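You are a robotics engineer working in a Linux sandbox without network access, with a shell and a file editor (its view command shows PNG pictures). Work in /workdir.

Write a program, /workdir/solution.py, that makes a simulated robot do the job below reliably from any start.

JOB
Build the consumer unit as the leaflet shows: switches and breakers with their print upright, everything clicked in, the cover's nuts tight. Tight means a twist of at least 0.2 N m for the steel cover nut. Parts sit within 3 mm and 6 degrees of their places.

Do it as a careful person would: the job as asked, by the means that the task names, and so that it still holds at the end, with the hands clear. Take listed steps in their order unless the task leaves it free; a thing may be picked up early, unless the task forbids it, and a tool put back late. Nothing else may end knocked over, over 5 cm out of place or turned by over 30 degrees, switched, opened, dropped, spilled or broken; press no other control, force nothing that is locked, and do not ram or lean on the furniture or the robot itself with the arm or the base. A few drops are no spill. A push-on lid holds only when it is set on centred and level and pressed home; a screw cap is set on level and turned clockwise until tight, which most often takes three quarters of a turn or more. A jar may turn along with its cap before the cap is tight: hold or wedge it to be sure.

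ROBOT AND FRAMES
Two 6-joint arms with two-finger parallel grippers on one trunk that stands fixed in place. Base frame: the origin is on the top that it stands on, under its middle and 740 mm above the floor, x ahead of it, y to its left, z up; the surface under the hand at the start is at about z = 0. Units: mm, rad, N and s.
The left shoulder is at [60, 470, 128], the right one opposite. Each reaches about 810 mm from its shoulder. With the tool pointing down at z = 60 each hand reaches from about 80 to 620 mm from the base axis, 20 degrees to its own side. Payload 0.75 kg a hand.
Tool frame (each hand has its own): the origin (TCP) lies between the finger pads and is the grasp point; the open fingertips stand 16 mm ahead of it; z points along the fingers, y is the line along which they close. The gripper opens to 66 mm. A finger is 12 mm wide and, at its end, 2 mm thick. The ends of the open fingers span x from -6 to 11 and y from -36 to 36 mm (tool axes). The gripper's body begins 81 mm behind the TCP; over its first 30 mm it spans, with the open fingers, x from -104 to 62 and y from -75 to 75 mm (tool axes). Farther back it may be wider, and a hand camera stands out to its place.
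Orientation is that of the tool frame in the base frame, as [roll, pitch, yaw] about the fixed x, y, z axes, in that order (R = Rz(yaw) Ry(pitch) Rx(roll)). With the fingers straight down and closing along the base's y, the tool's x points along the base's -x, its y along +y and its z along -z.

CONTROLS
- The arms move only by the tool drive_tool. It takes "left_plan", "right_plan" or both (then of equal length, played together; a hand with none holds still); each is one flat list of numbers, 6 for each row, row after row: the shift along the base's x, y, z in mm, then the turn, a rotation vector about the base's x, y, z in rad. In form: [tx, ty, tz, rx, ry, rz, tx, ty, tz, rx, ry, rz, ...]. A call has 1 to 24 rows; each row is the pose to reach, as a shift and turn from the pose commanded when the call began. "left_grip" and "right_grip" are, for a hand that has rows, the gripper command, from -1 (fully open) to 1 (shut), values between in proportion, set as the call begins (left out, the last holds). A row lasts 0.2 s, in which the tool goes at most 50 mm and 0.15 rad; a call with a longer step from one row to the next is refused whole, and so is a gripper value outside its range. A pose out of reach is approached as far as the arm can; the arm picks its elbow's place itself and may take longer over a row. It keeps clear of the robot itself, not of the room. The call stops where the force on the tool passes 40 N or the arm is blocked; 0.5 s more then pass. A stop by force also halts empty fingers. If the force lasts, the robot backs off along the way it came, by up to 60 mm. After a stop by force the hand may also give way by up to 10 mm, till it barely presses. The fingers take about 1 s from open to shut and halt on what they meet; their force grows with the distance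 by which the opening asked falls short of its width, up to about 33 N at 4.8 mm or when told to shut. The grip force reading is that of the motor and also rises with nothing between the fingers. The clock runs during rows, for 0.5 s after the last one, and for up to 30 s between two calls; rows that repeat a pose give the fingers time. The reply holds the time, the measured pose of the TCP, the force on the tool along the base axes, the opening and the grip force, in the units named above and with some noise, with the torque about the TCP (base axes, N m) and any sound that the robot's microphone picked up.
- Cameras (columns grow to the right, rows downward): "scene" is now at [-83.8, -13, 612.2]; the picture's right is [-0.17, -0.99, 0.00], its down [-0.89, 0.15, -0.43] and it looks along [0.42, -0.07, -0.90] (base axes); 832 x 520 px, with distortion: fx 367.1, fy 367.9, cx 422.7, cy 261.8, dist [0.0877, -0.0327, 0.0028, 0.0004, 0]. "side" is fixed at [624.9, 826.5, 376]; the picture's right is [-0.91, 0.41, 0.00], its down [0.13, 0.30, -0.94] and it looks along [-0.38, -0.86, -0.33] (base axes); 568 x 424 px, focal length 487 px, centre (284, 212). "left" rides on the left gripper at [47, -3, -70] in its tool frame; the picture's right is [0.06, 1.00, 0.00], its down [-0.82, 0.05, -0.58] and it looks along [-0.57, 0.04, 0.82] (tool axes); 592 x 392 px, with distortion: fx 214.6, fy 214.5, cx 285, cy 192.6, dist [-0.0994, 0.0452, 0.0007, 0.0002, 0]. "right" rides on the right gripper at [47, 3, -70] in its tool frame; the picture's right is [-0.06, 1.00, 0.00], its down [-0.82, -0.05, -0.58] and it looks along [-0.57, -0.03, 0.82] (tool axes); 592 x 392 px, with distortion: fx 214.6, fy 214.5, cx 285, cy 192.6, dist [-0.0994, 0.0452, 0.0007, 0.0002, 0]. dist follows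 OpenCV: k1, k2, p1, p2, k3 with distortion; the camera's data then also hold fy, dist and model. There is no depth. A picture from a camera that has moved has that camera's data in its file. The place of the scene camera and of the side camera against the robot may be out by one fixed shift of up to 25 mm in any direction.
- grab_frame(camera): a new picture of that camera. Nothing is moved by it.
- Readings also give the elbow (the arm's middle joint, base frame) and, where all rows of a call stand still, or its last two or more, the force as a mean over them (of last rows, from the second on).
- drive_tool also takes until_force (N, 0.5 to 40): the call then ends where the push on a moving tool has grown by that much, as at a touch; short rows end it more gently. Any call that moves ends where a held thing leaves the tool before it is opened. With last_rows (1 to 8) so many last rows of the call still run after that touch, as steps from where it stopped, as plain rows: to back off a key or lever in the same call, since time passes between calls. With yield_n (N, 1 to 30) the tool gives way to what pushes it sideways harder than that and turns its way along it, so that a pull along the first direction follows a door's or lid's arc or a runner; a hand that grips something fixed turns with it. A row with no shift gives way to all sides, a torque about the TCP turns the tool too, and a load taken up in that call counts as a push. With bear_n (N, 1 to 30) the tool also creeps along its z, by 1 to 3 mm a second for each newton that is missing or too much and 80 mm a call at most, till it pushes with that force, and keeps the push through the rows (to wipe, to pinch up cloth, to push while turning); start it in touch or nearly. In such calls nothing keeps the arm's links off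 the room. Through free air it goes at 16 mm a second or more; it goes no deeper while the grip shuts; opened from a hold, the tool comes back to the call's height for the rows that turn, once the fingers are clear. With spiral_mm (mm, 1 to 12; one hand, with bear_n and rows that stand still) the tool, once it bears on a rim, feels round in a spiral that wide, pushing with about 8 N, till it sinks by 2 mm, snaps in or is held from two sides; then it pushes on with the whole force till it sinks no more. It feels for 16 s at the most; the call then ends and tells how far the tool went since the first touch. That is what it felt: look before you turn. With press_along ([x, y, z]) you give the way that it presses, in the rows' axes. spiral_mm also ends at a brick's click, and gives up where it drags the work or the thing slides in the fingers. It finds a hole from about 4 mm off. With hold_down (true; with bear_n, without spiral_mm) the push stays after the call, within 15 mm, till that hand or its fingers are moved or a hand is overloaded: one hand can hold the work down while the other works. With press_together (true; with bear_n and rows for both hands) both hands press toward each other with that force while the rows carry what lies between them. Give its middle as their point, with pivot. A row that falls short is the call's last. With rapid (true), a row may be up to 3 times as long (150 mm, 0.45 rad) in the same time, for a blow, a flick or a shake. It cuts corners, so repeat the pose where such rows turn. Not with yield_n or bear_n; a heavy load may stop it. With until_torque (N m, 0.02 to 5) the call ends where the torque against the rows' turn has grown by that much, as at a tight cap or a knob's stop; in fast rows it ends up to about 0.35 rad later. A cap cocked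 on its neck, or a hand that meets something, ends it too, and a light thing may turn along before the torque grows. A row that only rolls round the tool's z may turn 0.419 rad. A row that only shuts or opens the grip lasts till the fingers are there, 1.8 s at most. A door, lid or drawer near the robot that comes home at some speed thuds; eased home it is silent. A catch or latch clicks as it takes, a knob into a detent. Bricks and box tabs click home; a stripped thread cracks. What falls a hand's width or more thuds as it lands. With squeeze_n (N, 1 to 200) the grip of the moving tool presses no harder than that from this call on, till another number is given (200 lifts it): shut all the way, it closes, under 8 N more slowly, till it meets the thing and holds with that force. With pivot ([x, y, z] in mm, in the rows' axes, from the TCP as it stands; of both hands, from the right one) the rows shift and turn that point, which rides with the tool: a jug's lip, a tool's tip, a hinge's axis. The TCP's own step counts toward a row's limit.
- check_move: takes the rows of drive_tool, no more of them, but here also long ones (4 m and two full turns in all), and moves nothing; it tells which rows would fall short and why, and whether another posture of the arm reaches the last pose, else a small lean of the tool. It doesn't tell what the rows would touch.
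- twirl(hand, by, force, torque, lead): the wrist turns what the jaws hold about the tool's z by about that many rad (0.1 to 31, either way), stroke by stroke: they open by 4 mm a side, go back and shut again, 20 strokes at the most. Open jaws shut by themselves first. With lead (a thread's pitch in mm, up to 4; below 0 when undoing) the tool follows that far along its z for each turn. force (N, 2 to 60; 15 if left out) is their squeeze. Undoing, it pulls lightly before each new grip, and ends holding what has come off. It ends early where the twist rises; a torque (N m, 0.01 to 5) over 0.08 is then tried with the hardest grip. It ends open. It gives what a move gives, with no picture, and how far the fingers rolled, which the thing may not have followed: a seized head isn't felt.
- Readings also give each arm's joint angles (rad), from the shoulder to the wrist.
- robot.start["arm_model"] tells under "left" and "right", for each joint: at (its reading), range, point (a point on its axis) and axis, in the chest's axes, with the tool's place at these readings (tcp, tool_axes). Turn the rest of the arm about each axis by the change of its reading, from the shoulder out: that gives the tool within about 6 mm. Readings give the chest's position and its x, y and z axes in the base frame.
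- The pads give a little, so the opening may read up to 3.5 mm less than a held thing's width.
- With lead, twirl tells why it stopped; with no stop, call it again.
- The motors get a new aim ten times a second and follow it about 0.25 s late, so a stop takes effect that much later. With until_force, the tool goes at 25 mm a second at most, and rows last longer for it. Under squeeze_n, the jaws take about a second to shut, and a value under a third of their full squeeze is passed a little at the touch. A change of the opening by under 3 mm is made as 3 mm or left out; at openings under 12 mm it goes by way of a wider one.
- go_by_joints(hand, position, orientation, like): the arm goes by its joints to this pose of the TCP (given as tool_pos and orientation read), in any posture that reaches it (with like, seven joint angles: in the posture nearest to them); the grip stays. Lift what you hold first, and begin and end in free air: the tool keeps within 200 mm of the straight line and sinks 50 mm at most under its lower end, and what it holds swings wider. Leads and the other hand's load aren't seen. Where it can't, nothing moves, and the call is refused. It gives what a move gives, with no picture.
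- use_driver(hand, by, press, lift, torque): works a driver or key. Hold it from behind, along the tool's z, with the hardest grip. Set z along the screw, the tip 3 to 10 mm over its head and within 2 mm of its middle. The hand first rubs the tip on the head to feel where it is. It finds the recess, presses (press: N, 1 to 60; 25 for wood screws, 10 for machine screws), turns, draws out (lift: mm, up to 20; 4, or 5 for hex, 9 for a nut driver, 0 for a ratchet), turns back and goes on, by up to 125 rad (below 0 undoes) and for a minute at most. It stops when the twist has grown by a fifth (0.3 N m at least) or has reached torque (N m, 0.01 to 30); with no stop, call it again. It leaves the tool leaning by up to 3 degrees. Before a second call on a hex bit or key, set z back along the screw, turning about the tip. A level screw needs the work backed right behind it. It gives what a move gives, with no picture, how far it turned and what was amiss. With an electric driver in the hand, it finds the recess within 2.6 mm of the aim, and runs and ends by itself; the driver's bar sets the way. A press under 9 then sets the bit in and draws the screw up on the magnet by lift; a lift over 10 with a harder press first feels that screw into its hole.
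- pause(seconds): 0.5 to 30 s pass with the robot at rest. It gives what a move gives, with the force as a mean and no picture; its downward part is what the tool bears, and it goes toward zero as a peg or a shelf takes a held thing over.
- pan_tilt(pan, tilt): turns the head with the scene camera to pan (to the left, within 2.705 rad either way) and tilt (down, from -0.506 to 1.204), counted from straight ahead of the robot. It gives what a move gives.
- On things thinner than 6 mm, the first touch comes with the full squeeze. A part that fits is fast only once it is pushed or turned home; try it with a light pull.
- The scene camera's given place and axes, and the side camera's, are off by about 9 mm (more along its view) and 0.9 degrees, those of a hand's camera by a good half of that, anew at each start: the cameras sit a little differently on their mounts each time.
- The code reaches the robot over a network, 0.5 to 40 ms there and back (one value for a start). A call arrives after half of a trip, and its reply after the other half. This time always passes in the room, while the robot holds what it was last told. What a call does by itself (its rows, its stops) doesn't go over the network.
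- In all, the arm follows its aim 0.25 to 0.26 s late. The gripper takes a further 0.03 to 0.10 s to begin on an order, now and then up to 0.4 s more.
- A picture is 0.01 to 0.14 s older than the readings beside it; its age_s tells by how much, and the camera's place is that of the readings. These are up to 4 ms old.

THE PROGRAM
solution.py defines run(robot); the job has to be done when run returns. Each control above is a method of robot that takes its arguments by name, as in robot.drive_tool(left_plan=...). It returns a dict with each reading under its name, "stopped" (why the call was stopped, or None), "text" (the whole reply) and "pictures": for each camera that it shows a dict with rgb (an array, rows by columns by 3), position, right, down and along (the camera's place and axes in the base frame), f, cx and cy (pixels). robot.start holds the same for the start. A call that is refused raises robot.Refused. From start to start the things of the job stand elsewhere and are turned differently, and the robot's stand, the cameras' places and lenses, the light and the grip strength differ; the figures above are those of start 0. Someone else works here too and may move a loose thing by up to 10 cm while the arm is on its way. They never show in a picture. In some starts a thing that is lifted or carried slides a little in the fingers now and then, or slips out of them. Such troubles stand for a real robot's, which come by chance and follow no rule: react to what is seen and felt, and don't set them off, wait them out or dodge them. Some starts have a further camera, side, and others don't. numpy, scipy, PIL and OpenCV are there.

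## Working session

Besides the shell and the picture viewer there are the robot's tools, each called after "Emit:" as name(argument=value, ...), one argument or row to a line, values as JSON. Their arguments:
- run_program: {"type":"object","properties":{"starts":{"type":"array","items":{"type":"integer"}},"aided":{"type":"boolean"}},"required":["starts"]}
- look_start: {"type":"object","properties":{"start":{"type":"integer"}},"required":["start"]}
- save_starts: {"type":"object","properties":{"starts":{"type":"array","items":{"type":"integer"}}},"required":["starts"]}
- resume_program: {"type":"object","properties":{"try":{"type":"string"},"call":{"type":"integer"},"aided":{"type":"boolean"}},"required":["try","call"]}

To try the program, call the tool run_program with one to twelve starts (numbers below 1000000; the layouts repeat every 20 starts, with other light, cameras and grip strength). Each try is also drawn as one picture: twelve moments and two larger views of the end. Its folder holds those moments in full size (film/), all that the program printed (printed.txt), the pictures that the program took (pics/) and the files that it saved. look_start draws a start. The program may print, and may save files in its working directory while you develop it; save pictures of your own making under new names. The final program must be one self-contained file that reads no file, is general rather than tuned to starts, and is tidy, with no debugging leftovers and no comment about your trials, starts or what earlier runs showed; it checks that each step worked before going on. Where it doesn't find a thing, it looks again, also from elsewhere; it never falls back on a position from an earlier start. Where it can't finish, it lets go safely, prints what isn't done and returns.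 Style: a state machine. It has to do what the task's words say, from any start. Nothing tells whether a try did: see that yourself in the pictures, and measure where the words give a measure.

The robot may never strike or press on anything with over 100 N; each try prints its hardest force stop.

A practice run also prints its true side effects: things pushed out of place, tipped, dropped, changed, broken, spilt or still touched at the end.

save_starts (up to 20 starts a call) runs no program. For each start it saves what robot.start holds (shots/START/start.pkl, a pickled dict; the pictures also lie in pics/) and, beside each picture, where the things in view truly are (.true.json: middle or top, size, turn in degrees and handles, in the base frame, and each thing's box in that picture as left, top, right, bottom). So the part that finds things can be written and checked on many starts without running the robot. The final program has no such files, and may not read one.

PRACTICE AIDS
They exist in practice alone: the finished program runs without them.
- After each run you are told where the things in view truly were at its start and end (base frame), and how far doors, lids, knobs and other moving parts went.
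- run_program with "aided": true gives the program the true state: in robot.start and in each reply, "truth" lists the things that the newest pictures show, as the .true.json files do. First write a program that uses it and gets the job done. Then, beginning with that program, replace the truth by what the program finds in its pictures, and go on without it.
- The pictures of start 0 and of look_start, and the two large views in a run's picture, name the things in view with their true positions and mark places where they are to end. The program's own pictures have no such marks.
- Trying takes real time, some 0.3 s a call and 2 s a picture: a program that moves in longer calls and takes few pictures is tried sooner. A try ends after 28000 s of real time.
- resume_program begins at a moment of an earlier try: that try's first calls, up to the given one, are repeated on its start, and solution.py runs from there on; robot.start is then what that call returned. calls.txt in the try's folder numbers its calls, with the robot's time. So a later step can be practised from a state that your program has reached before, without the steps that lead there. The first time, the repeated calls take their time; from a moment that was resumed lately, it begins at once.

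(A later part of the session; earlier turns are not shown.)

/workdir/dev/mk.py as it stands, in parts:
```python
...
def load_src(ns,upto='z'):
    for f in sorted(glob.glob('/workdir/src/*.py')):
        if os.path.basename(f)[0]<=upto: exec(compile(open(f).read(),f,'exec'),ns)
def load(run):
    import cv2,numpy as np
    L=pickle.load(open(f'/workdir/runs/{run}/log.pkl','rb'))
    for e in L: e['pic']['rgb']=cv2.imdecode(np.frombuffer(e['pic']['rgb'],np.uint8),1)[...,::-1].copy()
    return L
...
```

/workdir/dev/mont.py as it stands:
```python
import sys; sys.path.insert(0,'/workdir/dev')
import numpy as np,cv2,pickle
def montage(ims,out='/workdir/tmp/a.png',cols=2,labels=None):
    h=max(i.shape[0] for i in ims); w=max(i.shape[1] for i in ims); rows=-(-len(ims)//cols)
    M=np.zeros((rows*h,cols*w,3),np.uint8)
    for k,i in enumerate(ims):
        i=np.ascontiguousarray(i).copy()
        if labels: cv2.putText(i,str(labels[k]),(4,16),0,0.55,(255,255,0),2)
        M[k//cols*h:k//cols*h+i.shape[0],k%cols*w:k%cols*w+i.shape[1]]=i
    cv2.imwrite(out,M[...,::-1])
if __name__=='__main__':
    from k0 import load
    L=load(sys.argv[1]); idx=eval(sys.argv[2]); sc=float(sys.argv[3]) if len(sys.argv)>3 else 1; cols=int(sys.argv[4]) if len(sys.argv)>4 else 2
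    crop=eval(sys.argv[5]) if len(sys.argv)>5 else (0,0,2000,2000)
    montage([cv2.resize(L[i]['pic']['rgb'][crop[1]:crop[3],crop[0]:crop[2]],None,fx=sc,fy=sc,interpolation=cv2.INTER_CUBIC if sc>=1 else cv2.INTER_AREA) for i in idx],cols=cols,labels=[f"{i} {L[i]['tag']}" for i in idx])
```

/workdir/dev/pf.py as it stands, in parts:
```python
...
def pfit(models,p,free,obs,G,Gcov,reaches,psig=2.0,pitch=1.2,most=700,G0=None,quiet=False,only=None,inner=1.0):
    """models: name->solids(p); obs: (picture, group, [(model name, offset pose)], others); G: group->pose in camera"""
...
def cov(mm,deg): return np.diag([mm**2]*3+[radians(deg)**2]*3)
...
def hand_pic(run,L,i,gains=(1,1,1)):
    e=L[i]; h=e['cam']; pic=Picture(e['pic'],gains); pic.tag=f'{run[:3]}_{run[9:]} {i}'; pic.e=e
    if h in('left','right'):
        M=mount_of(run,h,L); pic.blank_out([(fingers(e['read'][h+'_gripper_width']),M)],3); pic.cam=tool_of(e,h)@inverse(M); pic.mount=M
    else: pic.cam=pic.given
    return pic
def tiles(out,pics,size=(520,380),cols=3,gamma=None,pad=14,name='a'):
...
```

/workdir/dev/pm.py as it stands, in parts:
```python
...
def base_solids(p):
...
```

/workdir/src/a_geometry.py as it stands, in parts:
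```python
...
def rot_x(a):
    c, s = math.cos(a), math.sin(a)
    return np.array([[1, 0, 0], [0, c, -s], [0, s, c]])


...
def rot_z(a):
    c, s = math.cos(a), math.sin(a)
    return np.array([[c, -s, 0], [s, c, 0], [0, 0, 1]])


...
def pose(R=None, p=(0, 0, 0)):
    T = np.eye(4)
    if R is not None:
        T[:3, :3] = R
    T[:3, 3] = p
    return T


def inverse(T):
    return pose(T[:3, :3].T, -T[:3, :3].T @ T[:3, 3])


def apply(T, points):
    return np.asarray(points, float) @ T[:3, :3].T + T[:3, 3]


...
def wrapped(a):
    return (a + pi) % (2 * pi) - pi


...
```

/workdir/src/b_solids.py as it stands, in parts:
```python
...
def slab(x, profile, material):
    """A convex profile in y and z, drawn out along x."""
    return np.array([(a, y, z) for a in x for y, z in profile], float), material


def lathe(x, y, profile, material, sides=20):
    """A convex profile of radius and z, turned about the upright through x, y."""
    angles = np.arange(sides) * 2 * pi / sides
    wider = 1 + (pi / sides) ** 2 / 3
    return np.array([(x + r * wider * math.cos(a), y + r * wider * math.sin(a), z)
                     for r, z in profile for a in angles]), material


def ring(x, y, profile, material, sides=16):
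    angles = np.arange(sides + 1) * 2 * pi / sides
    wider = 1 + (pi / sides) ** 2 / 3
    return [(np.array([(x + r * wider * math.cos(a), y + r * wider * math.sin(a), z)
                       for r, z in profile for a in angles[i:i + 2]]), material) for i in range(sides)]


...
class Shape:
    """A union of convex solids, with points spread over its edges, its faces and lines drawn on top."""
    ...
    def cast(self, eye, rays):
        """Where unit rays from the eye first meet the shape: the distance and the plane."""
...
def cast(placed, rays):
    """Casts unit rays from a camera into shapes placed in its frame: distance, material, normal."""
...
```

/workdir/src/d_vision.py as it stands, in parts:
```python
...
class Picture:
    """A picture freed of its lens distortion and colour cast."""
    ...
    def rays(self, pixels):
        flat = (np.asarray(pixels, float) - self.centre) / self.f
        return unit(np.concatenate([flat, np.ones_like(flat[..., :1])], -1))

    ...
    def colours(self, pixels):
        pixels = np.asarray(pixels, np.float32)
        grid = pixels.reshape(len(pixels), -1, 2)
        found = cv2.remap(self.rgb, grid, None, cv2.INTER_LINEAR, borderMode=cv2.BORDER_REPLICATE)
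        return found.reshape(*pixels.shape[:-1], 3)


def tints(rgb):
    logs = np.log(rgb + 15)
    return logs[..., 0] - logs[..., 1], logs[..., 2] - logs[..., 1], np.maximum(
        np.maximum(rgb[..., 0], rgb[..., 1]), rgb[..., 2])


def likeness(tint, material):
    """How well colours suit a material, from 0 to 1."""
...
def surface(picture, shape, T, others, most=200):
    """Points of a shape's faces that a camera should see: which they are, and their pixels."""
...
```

View /workdir/tmp/a.png

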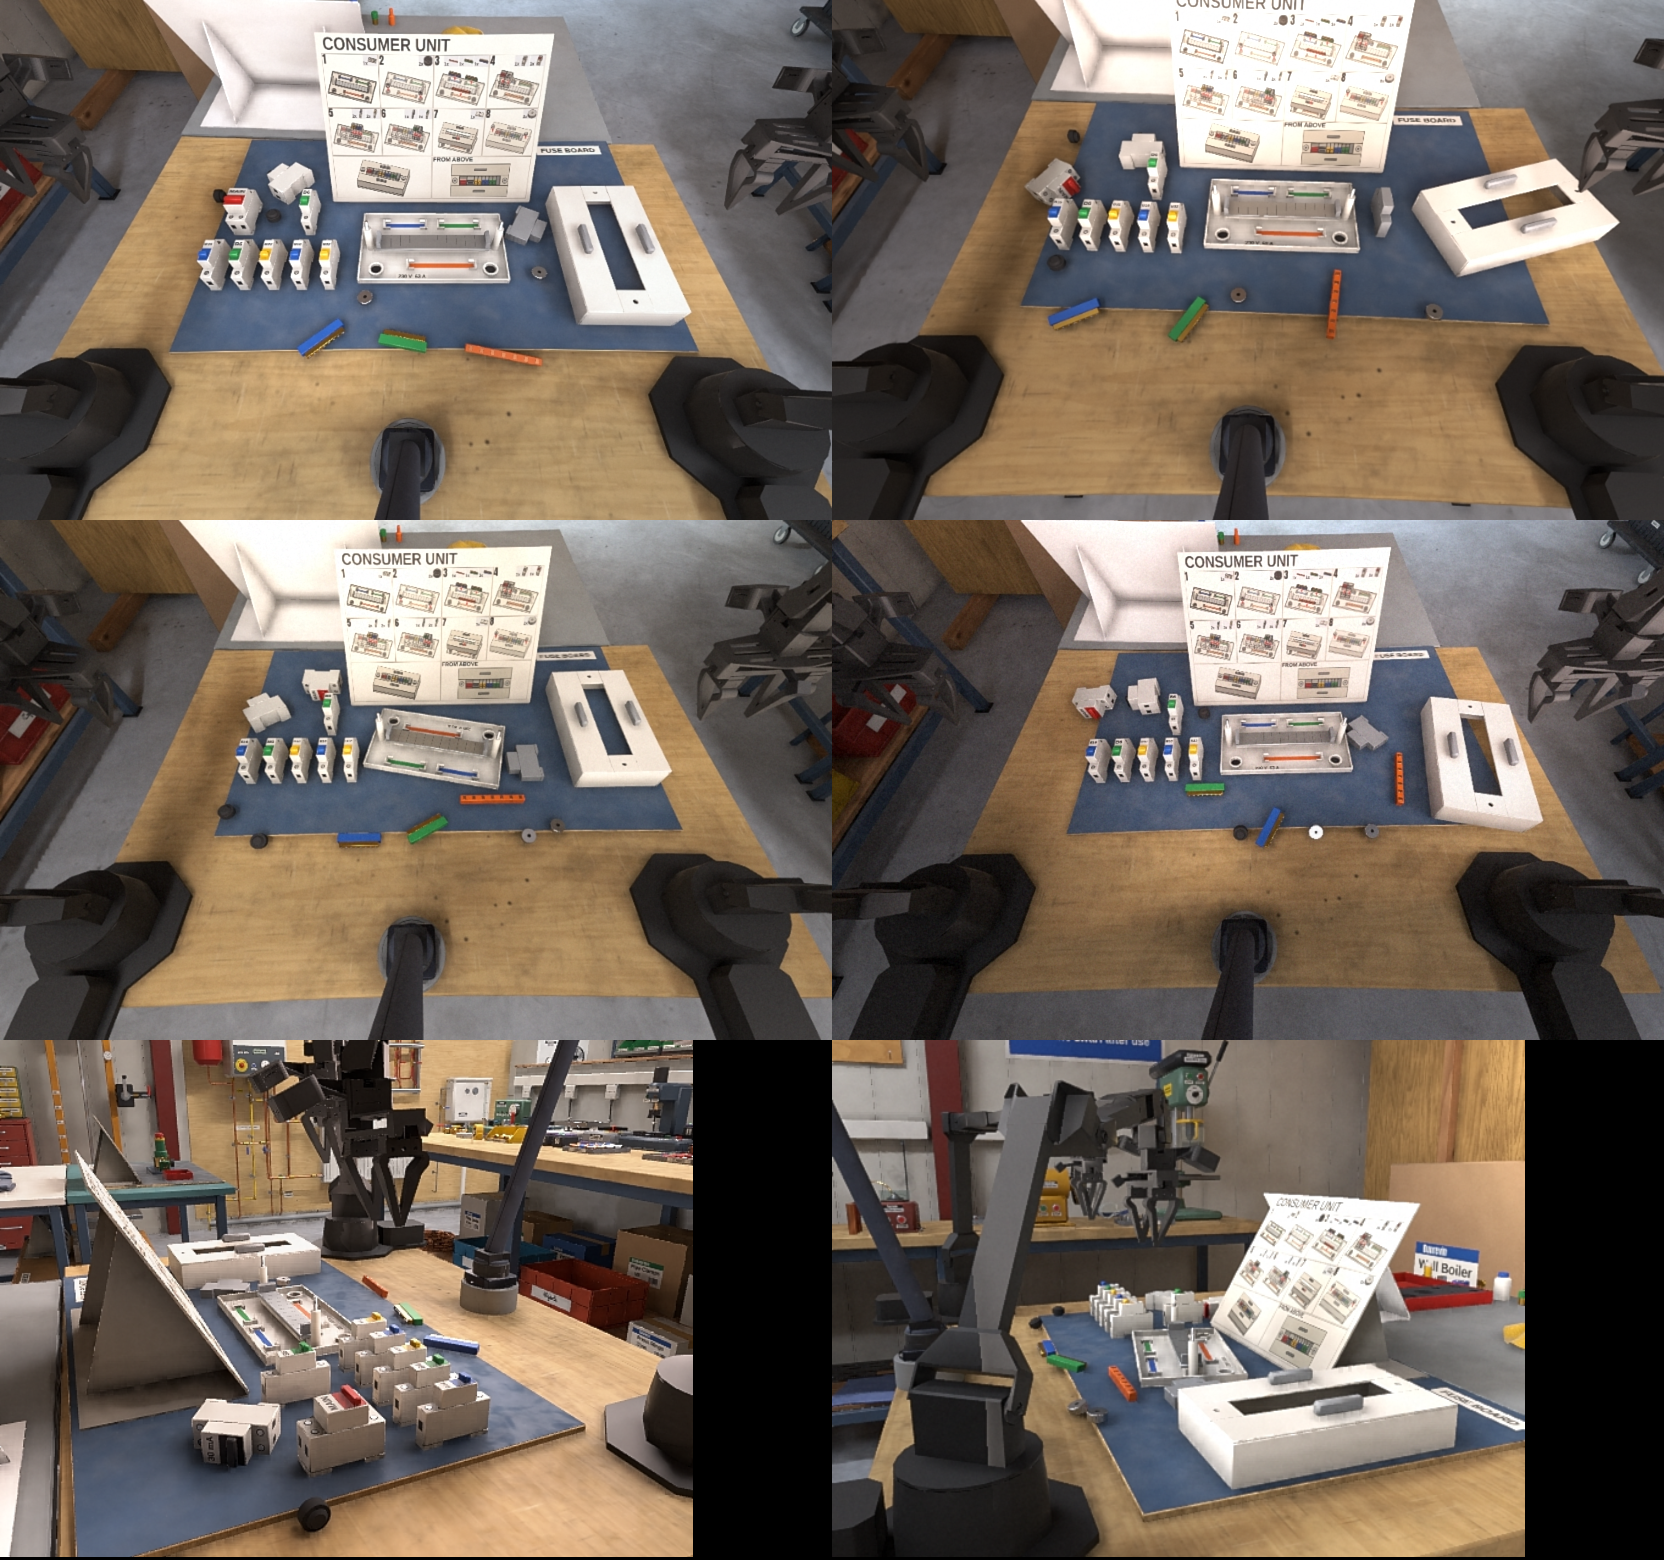

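```bash
cd /workdir; export OMP_NUM_THREADS=1 OPENBLAS_NUM_THREADS=1; cat > tmp/fmat.py <<'EOF'
import sys,pickle,time; sys.path.insert(0,'/workdir/dev')
import mk; mk.load_src(globals())
for f in ('pf','pm'): exec(open(f'/workdir/dev/{f}.py').read())
SB=Shape(base_solids(BASE),lines=LINES)
def bench(p):
    c,s=math.cos(p['lean']/100),math.sin(p['lean']/100)
    T=pose(rot_z(p['yaw']/300),(p['ox'],p['oy'],0))
    S=[box((-p['hl'],p['hl']),(p['y0'],p['y1']),(-.2,0),'mat'),box((-p['hl'],p['hl']),(p['y0'],p['y1']),(-9,-.2),'wood'),
       slab((p['l0'],p['l1']),[(p['ly']+a*c+b*s,p['lz']+a*s-b*c) for a in (0,p['ll']) for b in (0,3)],'white')]
    return [(apply(T,c),m) for c,m in S]
P0=dict(hl=427,y0=-205,y1=330,l0=-180,l1=180,ly=122,lz=3,ll=330,lean=96,yaw=0,ox=0,oy=0)
outs=[];pics=[]
for run in ('005_start0','005_start2','005_start13','007_start7','007_start8','007_start4'):
    L=mk.load(run); pic=hand_pic(run,L,0); b=[t for t in (L[0]['truth']) if 'base' in t['name']][0]
    B=pose(rot_z(radians(b['yaw'])),(*b['centre'][:2],9)); g=inverse(pic.cam)@B
    f=Fit(pic,SB,g,cov((18),1)); pic.T=f.pose; pics.append(pic)
    if run=='005_start0':
        C=inverse(f.pose)
        for px in ((171,351),(698,351),(335,201),(528,203),(243,143),(600,146)):
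            r=C[:3,:3]@pic.rays([px])[0]; print((C[:3,3]-r*C[2,3]/r[2]).round(0),end=' ')
        print()
    G={0:f.pose}
    p,G,out=pfit({'m':bench,'b':lambda p:base_solids(BASE)},P0,['hl','y0','y1','l0','l1','ly','ll','lean','yaw','ox'],[(pic,0,[('m',np.eye(4)),('b',np.eye(4))],[])],G,cov(3,.5),(25,15,8,4,2),psig=10,pitch=3,quiet=True)
    print(run,{k:round(v,1) for k,v in p.items()}); outs+=out
tiles(outs,pics[:4],(800,480),2)
EOF
time python3 tmp/fmat.py
```

```text
[-438. -209.    0.] [ 441. -214.    0.] [-209.  128.    0.] [212. 122.   0.] [-459.  322.    0.] [423. 313.   0.] 
005_start0 {'hl': np.float64(437.1), 'y0': np.float64(-204.1), 'y1': np.float64(329.1), 'l0': np.float64(-212.8), 'l1': np.float64(200.2), 'ly': np.float64(122.2), 'lz': 3, 'll': np.float64(302.8), 'lean': np.float64(102.6), 'yaw': np.float64(-1.2), 'ox': np.float64(11.3), 'oy': 0}
005_start2 {'hl': np.float64(428.6), 'y0': np.float64(-203.8), 'y1': np.float64(324.4), 'l0': np.float64(-212.6), 'l1': np.float64(208.9), 'ly': np.float64(121.8), 'lz': 3, 'll': np.float64(330.0), 'lean': np.float64(105.1), 'yaw': np.float64(0.2), 'ox': np.float64(1.5), 'oy': 0}
005_start13 {'hl': np.float64(427.9), 'y0': np.float64(-203.8), 'y1': np.float64(322.1), 'l0': np.float64(-209.6), 'l1': np.float64(211.0), 'ly': np.float64(121.6), 'lz': 3, 'll': np.float64(302.0), 'lean': np.float64(104.9), 'yaw': np.float64(-0.0), 'ox': np.float64(-0.6), 'oy': 0}
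007_start7 {'hl': np.float64(429.7), 'y0': np.float64(-205.0), 'y1': np.float64(311.2), 'l0': np.float64(-218.3), 'l1': np.float64(204.6), 'ly': np.float64(122.7), 'lz': 3, 'll': np.float64(278.3), 'lean': np.float64(94.8), 'yaw': np.float64(-2.1), 'ox': np.float64(9.7), 'oy': 0}
007_start8 {'hl': np.float64(428.5), 'y0': np.float64(-203.8), 'y1': np.float64(326.8), 'l0': np.float64(-213.2), 'l1': np.float64(207.8), 'ly': np.float64(121.9), 'lz': 3, 'll': np.float64(330.1), 'lean': np.float64(104.9), 'yaw': np.float64(-1.0), 'ox': np.float64(2.4), 'oy': 0}
007_start4 {'hl': np.float64(428.3), 'y0': np.float64(-204.0), 'y1': np.float64(324.7), 'l0': np.float64(-211.6), 'l1': np.float64(211.7), 'ly': np.float64(122.1), 'lz': 3, 'll': np.float64(307.0), 'lean': np.float64(93.4), 'yaw': np.float64(-0.8), 'ox': np.float64(2.1), 'oy': 0}
real	0m23.902s
user	0m23.068s
sys	0m0.704s
```

View /workdir/tmp/a.png

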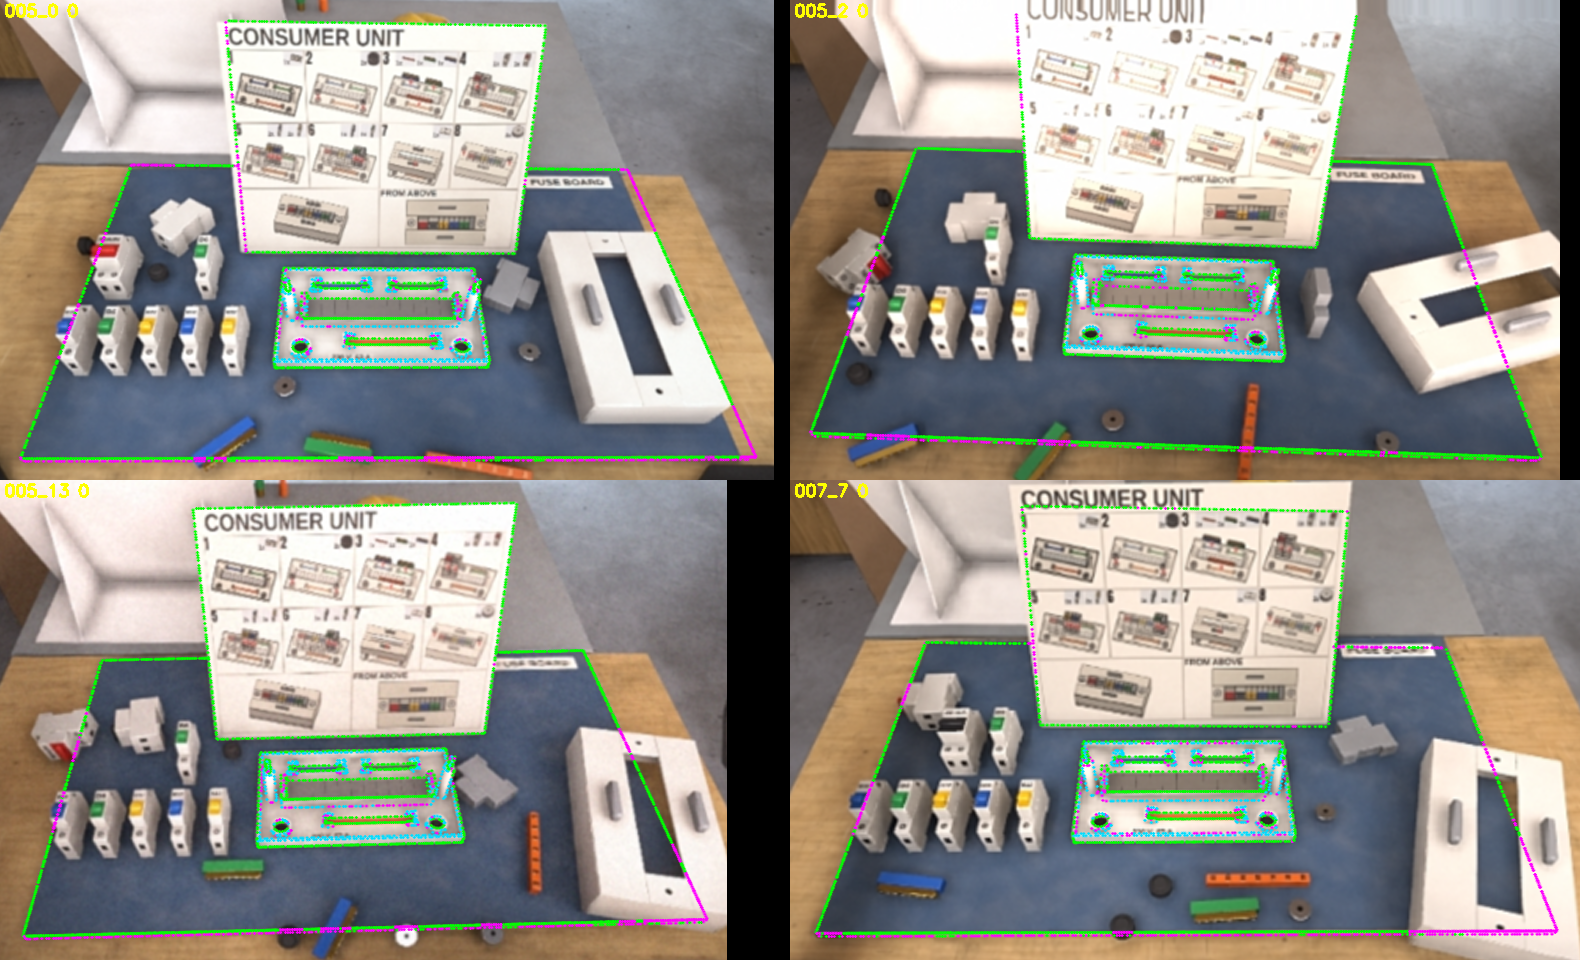

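```bash
cd /workdir; export OMP_NUM_THREADS=1 OPENBLAS_NUM_THREADS=1; cat > src/c2_parts.py <<'EOF'


# ---------------------------------------------------------------- the parts, z up from their undersides

MAT_TOP = 9.0
FLOOR = 4.3
BAR_SEATS = {'orange': (15.7, -41.9, 62), 'green': (54.9, 55.9, 40), 'blue': (-54.9, 55.9, 40)}
HOLES = ((-108, -52), (108, -52))
STUDS = ((-122, 0), (122, 0))
SIDES = (-1, 1)


def bench_solids():
    """The mat, and the leaflet that leans on its stand."""
    c, s = math.cos(radians(60)), math.sin(radians(60))
    sheet = [(122 + a * c + b * s, 3 + a * s - b * c) for a in (0, 300) for b in (0, 3)]
    return [box((-428, 428), (-204, 324), (-0.2, 0), 'mat'), box((-428, 428), (-204, 324), (-MAT_TOP, -0.2), 'wood'),
            slab((-210, 210), sheet, 'white')]


def base_solids():
    solids = [box((-140, 140), (-80, 80), (0, FLOOR), 'white'),
              box((-107.4, 107.4), (-16.75, 16.75), (FLOOR, 23.5), 'white'),
              box((-107.4, 107.4), (-16.75, 16.75), (23.5, 23.9), 'rail')]
    stop = ((99.6, 23.9), (107, 23.9), (107, 40), (102.6, 40), (99.6, 36.8))
    wall = ((0, FLOOR), (4, FLOOR), (4, 11.6), (1.8, 11.6), (0, 9.2))
    for s, stud, hole in zip(SIDES, STUDS, HOLES):
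        solids += [box((-140, 140), (s * 80, s * 76.8), (0, 15.3), 'white'),
                   box((s * 140, s * 136.8), (-80, 80), (0, 15.3), 'white'),
                   (np.array([(s * x, y, z) for x, z in stop for y in (-15, 15)]), 'grey'),
                   lathe(*stud, [(7.1, FLOOR), (7.1, 63.5)], 'white'),
                   lathe(*stud, [(2.95, 63.5), (2.95, 83.3), (1.8, 85)], 'steel', 12),
                   lathe(*hole, [(10.6, FLOOR), (10.6, FLOOR + 0.3)], 'black', 16),
                   *ring(*hole, [(10.4, FLOOR), (14.3, FLOOR), (14.3, 10.4), (10.4, 10.4)], 'white')]
    for colour, (x, y, half) in BAR_SEATS.items():
        solids.append(box((x - half, x + half), (y - 4.9, y + 4.9), (FLOOR, FLOOR + 0.3), colour))
        for s in SIDES:
            solids.append((np.array([(x + s * (half + 0.5 + a), y + b * 10.6, z) for a, z in wall for b in SIDES]), 'white'))
            solids += [slab((x + s * (half + 0.5), x + s * (half - 10.2)), [(y + b * (6.6 + a), z) for a, z in wall],
                            'white') for b in SIDES]
    return solids


def module_solids(colour, poles):
    """A breaker or switch with its print toward +y; with no colour, the blanking module."""
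    half, body = 9 * poles - 0.35, 'white' if colour else 'grey'
    foot = ((18, 5.7), (41, 5.7), (18, 2.3), (19.8, 0), (41, 0))
    solids = [box((-half, half), (-41, 41), (5.7, 44), body),
              box((0.4 - half, half - 0.4), (-22.4, 22.4), (44, 66.2), body),
              *(slab((-half, half), [(s * y, z) for y, z in foot], body) for s in SIDES)]
    if colour:
        solids += [box((0.5 - half, half - 0.5), (-20.8, 4.2), (66.2, 66.4), colour),
                   box((3.3 - half, half - 3.3), (-14.6, -7.1), (66.2, 74.1), colour)]
        for s, x in itertools.product(SIDES, 18 * np.arange(poles) - 9 * (poles - 1)):
            solids += [lathe(x, s * 32.1, [(4.1, 44), (4.1, 44.3)], 'steel', 10),
                       box((x - 3.7, x + 3.7), (s * 41, s * 41.2), (21.8, 30.7), 'black')]
    return solids


def bar_solids(colour):
    return [box((-40, 40), (-6, 6), (0, 15), colour), box((-36.3, 36.3), (-4.2, 4.2), (15, 24), 'brass'),
            *(lathe(9.2 * (i - 3.5), 0, [(2.5, 24), (2.5, 25.3)], 'steel', 8) for i in range(8))]


def busbar_solids():
    return [box((-62, 62), (-6, 6), (0, 13), 'orange'),
            *(box((x - 2.7, x + 2.7), (-3.6, 3.6), (13, 14), 'copper') for x in range(-54, 55, 18))]


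def grommet_solids():
    return [lathe(0, 0, [(8.5, 0), (10, 1.5), (10, 6)], 'black'), lathe(0, 0, [(14, 6), (14, 17)], 'black', 24),
            lathe(0, 0, [(10.3, 17), (7.1, 21)], 'black')]


def nut_solids():
    return [lathe(0, 0, [(13.1, 0), (13.1, 11)], 'steel', 24), lathe(0, 0, [(3.4, -0.1), (3.4, 11.1)], 'black', 10)]


def cover_solids():
    handle = ((30, 3, 54), (27, 6, 54), (30, 3, 65), (27, 6, 65), (27, 3, 68), (27, 3, 51))
    solids = []
    for s, stud in zip(SIDES, STUDS):
        solids += [box((-140, 140), (s * 23.8, s * 80), (49, 51), 'white'),
                   box((s * 100.3, s * 140), (-23.8, 23.8), (49, 51), 'white'),
                   box((-140, 140), (s * 77, s * 80), (0, 49), 'white'),
                   box((s * 137, s * 140), (-77, 77), (0, 49), 'white'),
                   (np.array([(a * x, s * 52 + b * y, z) for a in SIDES for b in SIDES for x, y, z in handle]), 'grey'),
                   lathe(*stud, [(3.75, 51), (3.75, 51.1)], 'black', 12)]
    return solids
EOF
cat > tmp/col.py <<'EOF'
import sys,pickle,time,json,glob; sys.path.insert(0,'/workdir/dev')
import mk; mk.load_src(globals())
exec(open('/workdir/dev/pf.py').read())
SH={'base':Shape(base_solids(),lines=[((x,-16,23.9),(x,16,23.9)) for x in range(-81,82,18)]),'cover':Shape(cover_solids(),1.5),'busbar':Shape(busbar_solids(),.8),'grommet':Shape(grommet_solids(),.6),'blanking':Shape(module_solids(None,1))}
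for c in('yellow','blue','green'): SH[c+' breaker']=Shape(module_solids(c,1),1.)
SH['red main']=Shape(module_solids('red',2),1.); SH['black trip']=Shape(module_solids('black',2),1.); SH['green earth']=Shape(bar_solids('green'),.8); SH['blue neutral']=Shape(bar_solids('blue'),.8)
BENCH=Shape(bench_solids(),4)
rows=[]
def work(pic,truth,tag):
    b=[t for t in truth if 'base' in t['name']]
    if not b: return
    b=b[0]; B=pose(rot_z(radians(b['yaw'])),(*b['centre'][:2],9)); g=inverse(pic.cam)@B
    f=Fit(pic,SH['base'],g,cov(15,1.5) if 'scene' in tag else cov(8,3))
    if f.match<.7: print(tag,'no base %.2f'%f.match); return
    W=f.pose@inverse(B); placed=[(SH['base'],f.pose)]; fits=[f]
    for t in sorted(truth,key=lambda t:norm(apply(W,t['centre']))):
        k=[k for k in SH if k in t['name'] and k!='base']
        if not k: continue
        S=SH[k[0]]; y=radians(t['yaw'])
        if t['tilt']<30: Rs=[rot_z(y)]
        elif 'bar' in t['name']: Rs=[rot_z(y+a)@rot_x(pi/2) for a in(0,pi)]
        else: continue
        fs=[Fit(pic,S,W@pose(R,t['centre']-R@S.middle),cov(4,3),placed) for R in Rs]; f=max(fs,key=lambda f:f.match)
        if f.match>.7 and f.support>15: placed.append((S,f.pose)); fits.append(f)
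    w,px=surface(pic,SH['base'],placed[0][1],placed[1:],600); c=pic.colours(px)[SH['base'].face_paint[w]==0]; c=c[(c.max(1)<245)&(c.min(1)>90)]
    gain=np.median(c[:,1:2]/c,0); lev=np.median(c[:,1])
    if abs(wrapped(radians(b['yaw']+90)))<.1: placed.append((BENCH,placed[0][1]))
    for S,T in placed:
        w,px=surface(pic,S,T,[p for p in placed if p[0] is not S or p[1] is not T],300)
        if not len(w): continue
        ok=np.ones(len(w),bool)
        for d in((1.2,0),(-1.2,0),(0,1.2),(0,-1.2)): ok&=cast(placed,pic.rays(px+d))[1]==S.face_paint[w]
        for m,c in zip(S.face_paint[w][ok],(pic.colours(px)*gain)[ok]): rows.append((m,*c,'scene' in tag))
    print(tag,len(fits),gain.round(2),int(lev),end=' | ')
for n in range(20):
    s=pickle.load(open(f'shots/{n}/start.pkl','rb')); pic=Picture(s['pictures']['scene']); pic.cam=pic.given
    work(pic,json.load(open(glob.glob(f'shots/{n}/pics/*scene.true.json')[0])) if 0 else pickle.load(open('tmp/truth.pkl','rb'))[n],f'scene{n}')
for run,n,idx in(('005_start0',0,range(3,13)),('005_start2',2,range(3,13)),('005_start11',11,range(3,13)),('005_start13',13,range(3,13)),('004_start4',4,(8,11,15,19,20,21))):
    L=mk.load(run)
    for i in idx: work(hand_pic(run,L,i),pickle.load(open('tmp/truth.pkl','rb'))[n],f'{n}_{i}')
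pickle.dump(np.array(rows),open('tmp/col.pkl','wb'))
EOF
python3 - <<'EOF'
import re,pickle,ast
T={}
for l in open('/workdir/tmp/truth.txt'):
    if l.startswith('---'): n=int(l.split()[-1]); T[n]=[]; continue
    m=re.match(r'\s+(.*?) (\[.*?\]) (\[.*?\]) (\S+) (\S+) (\[.*?\])',l)
    if m: T[n].append(dict(name=m[1],centre=ast.literal_eval(m[2]),yaw=float(m[4]),tilt=float(m[5]),z=ast.literal_eval(m[6])))
pickle.dump(T,open('/workdir/tmp/truth.pkl','wb')); print([len(t) for t in T.values()])
EOF
time python3 tmp/col.py | sed 's/np.float64//g' | grep -v "^00[45]_"
```

```text
[16, 16, 16, 16, 16, 16, 16, 16, 16, 16, 16, 16, 16, 16, 16, 16, 16, 16, 16, 16]
scene0 13 [0.97 1.   1.02] 214 | scene1 13 [0.96 1.   1.03] 177 | scene2 12 [0.93 1.   1.06] 171 | scene3 13 [0.94 1.   1.02] 150 | scene4 12 [0.95 1.   1.01] 171 | scene5 14 [1.07 1.   0.96] 195 | scene6 12 [0.94 1.   1.03] 170 | scene7 14 [0.94 1.   1.06] 185 | scene8 12 [0.91 1.   1.13] 194 | scene9 11 [0.96 1.   1.01] 187 | scene10 13 [0.92 1.   1.05] 173 | scene11 13 [0.94 1.   1.07] 172 | scene12 13 [0.95 1.   1.06] 181 | scene13 11 [0.92 1.   1.04] 184 | scene14 12 [0.96 1.   1.02] 172 | scene15 12 [0.96 1.   1.04] 175 | scene16 14 [0.94 1.   1.04] 179 | scene17 12 [0.97 1.   1.02] 186 | scene18 14 [0.93 1.   1.08] 178 | scene19 12 [0.91 1.   1.1 ] 165 | 005_start0 left [((0.97), [43.3, -6.5, -74.0]), ((0.94), [43.3, -6.6, -74.0]), ((0.93), [43.3, -6.5, -74.0])]
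0_3 no base 0.59
0_4 9 [0.89 1.   1.06] 177 | 0_5 11 [0.91 1.   1.06] 197 | 0_6 6 [0.89 1.   1.06] 175 | 0_7 4 [0.89 1.   1.06] 166 | 005_start0 right [((0.97), [45.2, 7.1, -68.7]), ((0.96), [45.2, 7.4, -68.6]), ((0.95), [45.2, 7.3, -68.8])]
0_8 4 [0.98 1.   1.01] 179 | 0_9 5 [0.97 1.   1.01] 182 | 0_10 11 [0.97 1.   1.01] 176 | 0_11 4 [0.98 1.   1.01] 173 | 0_12 10 [0.98 1.   1.01] 198 | 005_start2 left [((0.94), [43.5, -7.3, -64.9]), ((0.93), [43.6, -7.5, -64.8]), ((0.93), [43.6, -7.6, -65.0])]
2_3 no base 0.68
2_4 8 [0.91 1.   1.06] 138 | 2_5 10 [0.91 1.   1.05] 159 | 2_6 8 [0.91 1.   1.05] 153 | 2_7 5 [0.91 1.   1.05] 155 | 005_start2 right [((0.96), [48.5, 2.6, -72.6]), ((0.96), [48.4, 2.6, -72.7]), ((0.94), [48.5, 2.6, -72.7])]
2_8 5 [0.9  1.   1.09] 139 | 2_9 6 [0.91 1.   1.09] 155 | 2_10 10 [0.91 1.   1.09] 144 | 2_11 7 [0.91 1.   1.08] 148 | 2_12 10 [0.91 1.   1.08] 160 | 005_start11 left [((0.97), [42.4, -1.7, -71.8]), ((0.96), [42.4, -1.6, -71.8]), ((0.95), [42.3, -1.8, -71.9])]
11_3 8 [1.   1.   1.01] 171 | 11_4 7 [1.01 1.   1.01] 177 | 11_5 11 [1.01 1.   1.01] 171 | 11_6 7 [1.01 1.   1.01] 181 | 11_7 6 [1.01 1.   1.01] 164 | 005_start11 right [((0.97), [51.6, 3.5, -68.4]), ((0.95), [51.6, 3.4, -68.4]), ((0.94), [51.6, 3.5, -68.4])]
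11_8 5 [0.99 1.   1.03] 151 | 11_9 7 [1.   1.   1.03] 171 | 11_10 12 [0.99 1.   1.04] 153 | 11_11 5 [0.99 1.   1.03] 179 | 11_12 11 [1.   1.   1.03] 182 | 005_start13 left [((0.97), [43.4, -2.5, -65.9]), ((0.94), [43.4, -2.4, -66.0]), ((0.94), [43.4, -2.5, -65.9])]
13_3 6 [0.89 1.   1.06] 171 | 13_4 9 [0.9  1.   1.06] 180 | 13_5 11 [0.91 1.   1.05] 204 | 13_6 9 [0.9  1.   1.06] 189 | 13_7 6 [0.9  1.   1.06] 185 | 005_start13 right [((0.94), [46.3, -1.5, -64.0]), ((0.94), [46.2, -1.5, -63.9]), ((0.93), [46.2, -1.5, -64.0])]
13_8 9 [0.89 1.   1.07] 163 | 13_9 6 [0.89 1.   1.07] 190 | 13_10 9 [0.9  1.   1.07] 197 | 13_11 6 [0.89 1.   1.07] 175 | 13_12 8 [0.89 1.   1.07] 190 | 004_start4 left [((0.99), [35.7, -3.4, -60.0]), ((0.95), [35.7, -3.4, -60.0]), ((0.94), [35.7, -3.5, -59.9])]
4_8 6 [0.93 1.   1.02] 183 | 4_11 6 [0.93 1.   1.02] 155 | 004_start4 right [((0.94), [48.1, 10.1, -65.2]), ((0.94), [48.1, 10.0, -65.2]), ((0.91), [48.1, 10.1, -65.1])]
4_15 2 [0.98 1.   1.  ] 148 | 4_19 5 [0.98 1.   1.01] 150 | 4_20 3 [0.97 1.   1.  ] 126 | 4_21 5 [0.97 1.   1.  ] 141 | 
real	1m13.102s
user	1m12.396s
sys	0m0.449s
```

```bash
cd /workdir; export OMP_NUM_THREADS=1 OPENBLAS_NUM_THREADS=1; cat > tmp/col2.py <<'EOF'
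import sys,pickle; sys.path.insert(0,'/workdir/dev')
import mk; mk.load_src(globals())
from mont import montage
R=pickle.load(open('tmp/col.pkl','rb')); ims=[]
for name,m in MATERIAL.items():
    c=R[R[:,0]==m,1:4]
    if len(c)<20: continue
    r,b,v=tints(c); q=lambda a:np.percentile(a,[5,25,50,75,95]).round(2).tolist()
    print(name,len(c),'r',q(r),'b',q(b),'v',np.percentile(v,[2,10,50,90,98]).round().tolist(),'like %.2f'%likeness((r,b,v),m).mean())
    im=np.full((300,300,3),255,np.uint8); im[150]=im[:,150]=200
    for i in np.random.default_rng(0).permutation(len(c))[:1500]: cv2.circle(im,(int(150+r[i]*100),int(150-b[i]*100)),1,[int(x) for x in np.clip(c[i]*.85,0,255)],-1)
    cv2.putText(im,name,(4,16),0,.5,(0,0,0),1); ims.append(im)
montage(ims,cols=5)
EOF
python3 tmp/col2.py
```

```text
white 67447 r [-0.05, -0.01, 0.01, 0.02, 0.04] b [-0.05, -0.02, -0.01, 0.0, 0.03] v [76.0, 100.0, 163.0, 236.0, 260.0] like 0.97
grey 3180 r [-0.04, -0.02, -0.02, -0.01, 0.01] b [0.01, 0.03, 0.04, 0.05, 0.06] v [54.0, 73.0, 112.0, 160.0, 188.0] like 0.97
rail 1397 r [-0.02, -0.0, 0.01, 0.02, 0.04] b [-0.04, -0.02, -0.0, 0.02, 0.04] v [83.0, 94.0, 117.0, 140.0, 161.0] like 0.98
black 7036 r [-0.05, -0.01, 0.01, 0.02, 0.07] b [-0.05, 0.03, 0.04, 0.07, 0.11] v [19.0, 31.0, 47.0, 60.0, 68.0] like 0.99
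steel 337 r [-0.03, 0.0, 0.02, 0.03, 0.08] b [-0.06, -0.02, -0.0, 0.01, 0.05] v [48.0, 54.0, 117.0, 171.0, 236.0] like 0.99
brass 3752 r [-0.04, 0.11, 0.17, 0.2, 0.25] b [-0.72, -0.62, -0.54, -0.44, -0.14] v [55.0, 80.0, 122.0, 227.0, 256.0] like 0.96
copper 346 r [0.19, 0.4, 0.44, 0.52, 0.65] b [-0.61, -0.4, -0.33, -0.3, -0.18] v [66.0, 98.0, 143.0, 228.0, 247.0] like 0.98
orange 7518 r [0.46, 0.58, 0.63, 0.67, 0.71] b [-0.73, -0.62, -0.53, -0.43, -0.27] v [67.0, 82.0, 163.0, 215.0, 237.0] like 0.88
red 61 r [0.78, 0.97, 1.04, 1.22, 1.29] b [-0.16, -0.13, -0.09, -0.07, -0.06] v [140.0, 147.0, 177.0, 209.0, 226.0] like 0.98
yellow 1491 r [-0.02, 0.09, 0.15, 0.2, 0.23] b [-1.58, -1.3, -1.03, -0.81, -0.56] v [130.0, 167.0, 215.0, 241.0, 252.0] like 0.89
green 6957 r [-0.87, -0.81, -0.72, -0.6, -0.44] b [-0.53, -0.5, -0.46, -0.41, -0.33] v [40.0, 96.0, 139.0, 183.0, 200.0] like 0.93
blue 5573 r [-0.57, -0.49, -0.41, -0.31, -0.16] b [0.36, 0.5, 0.55, 0.59, 0.62] v [61.0, 98.0, 166.0, 211.0, 240.0] like 0.84
mat 6069 r [-0.21, -0.18, -0.17, -0.14, 0.01] b [0.0, 0.19, 0.21, 0.23, 0.25] v [53.0, 74.0, 106.0, 152.0, 202.0] like 0.56
```

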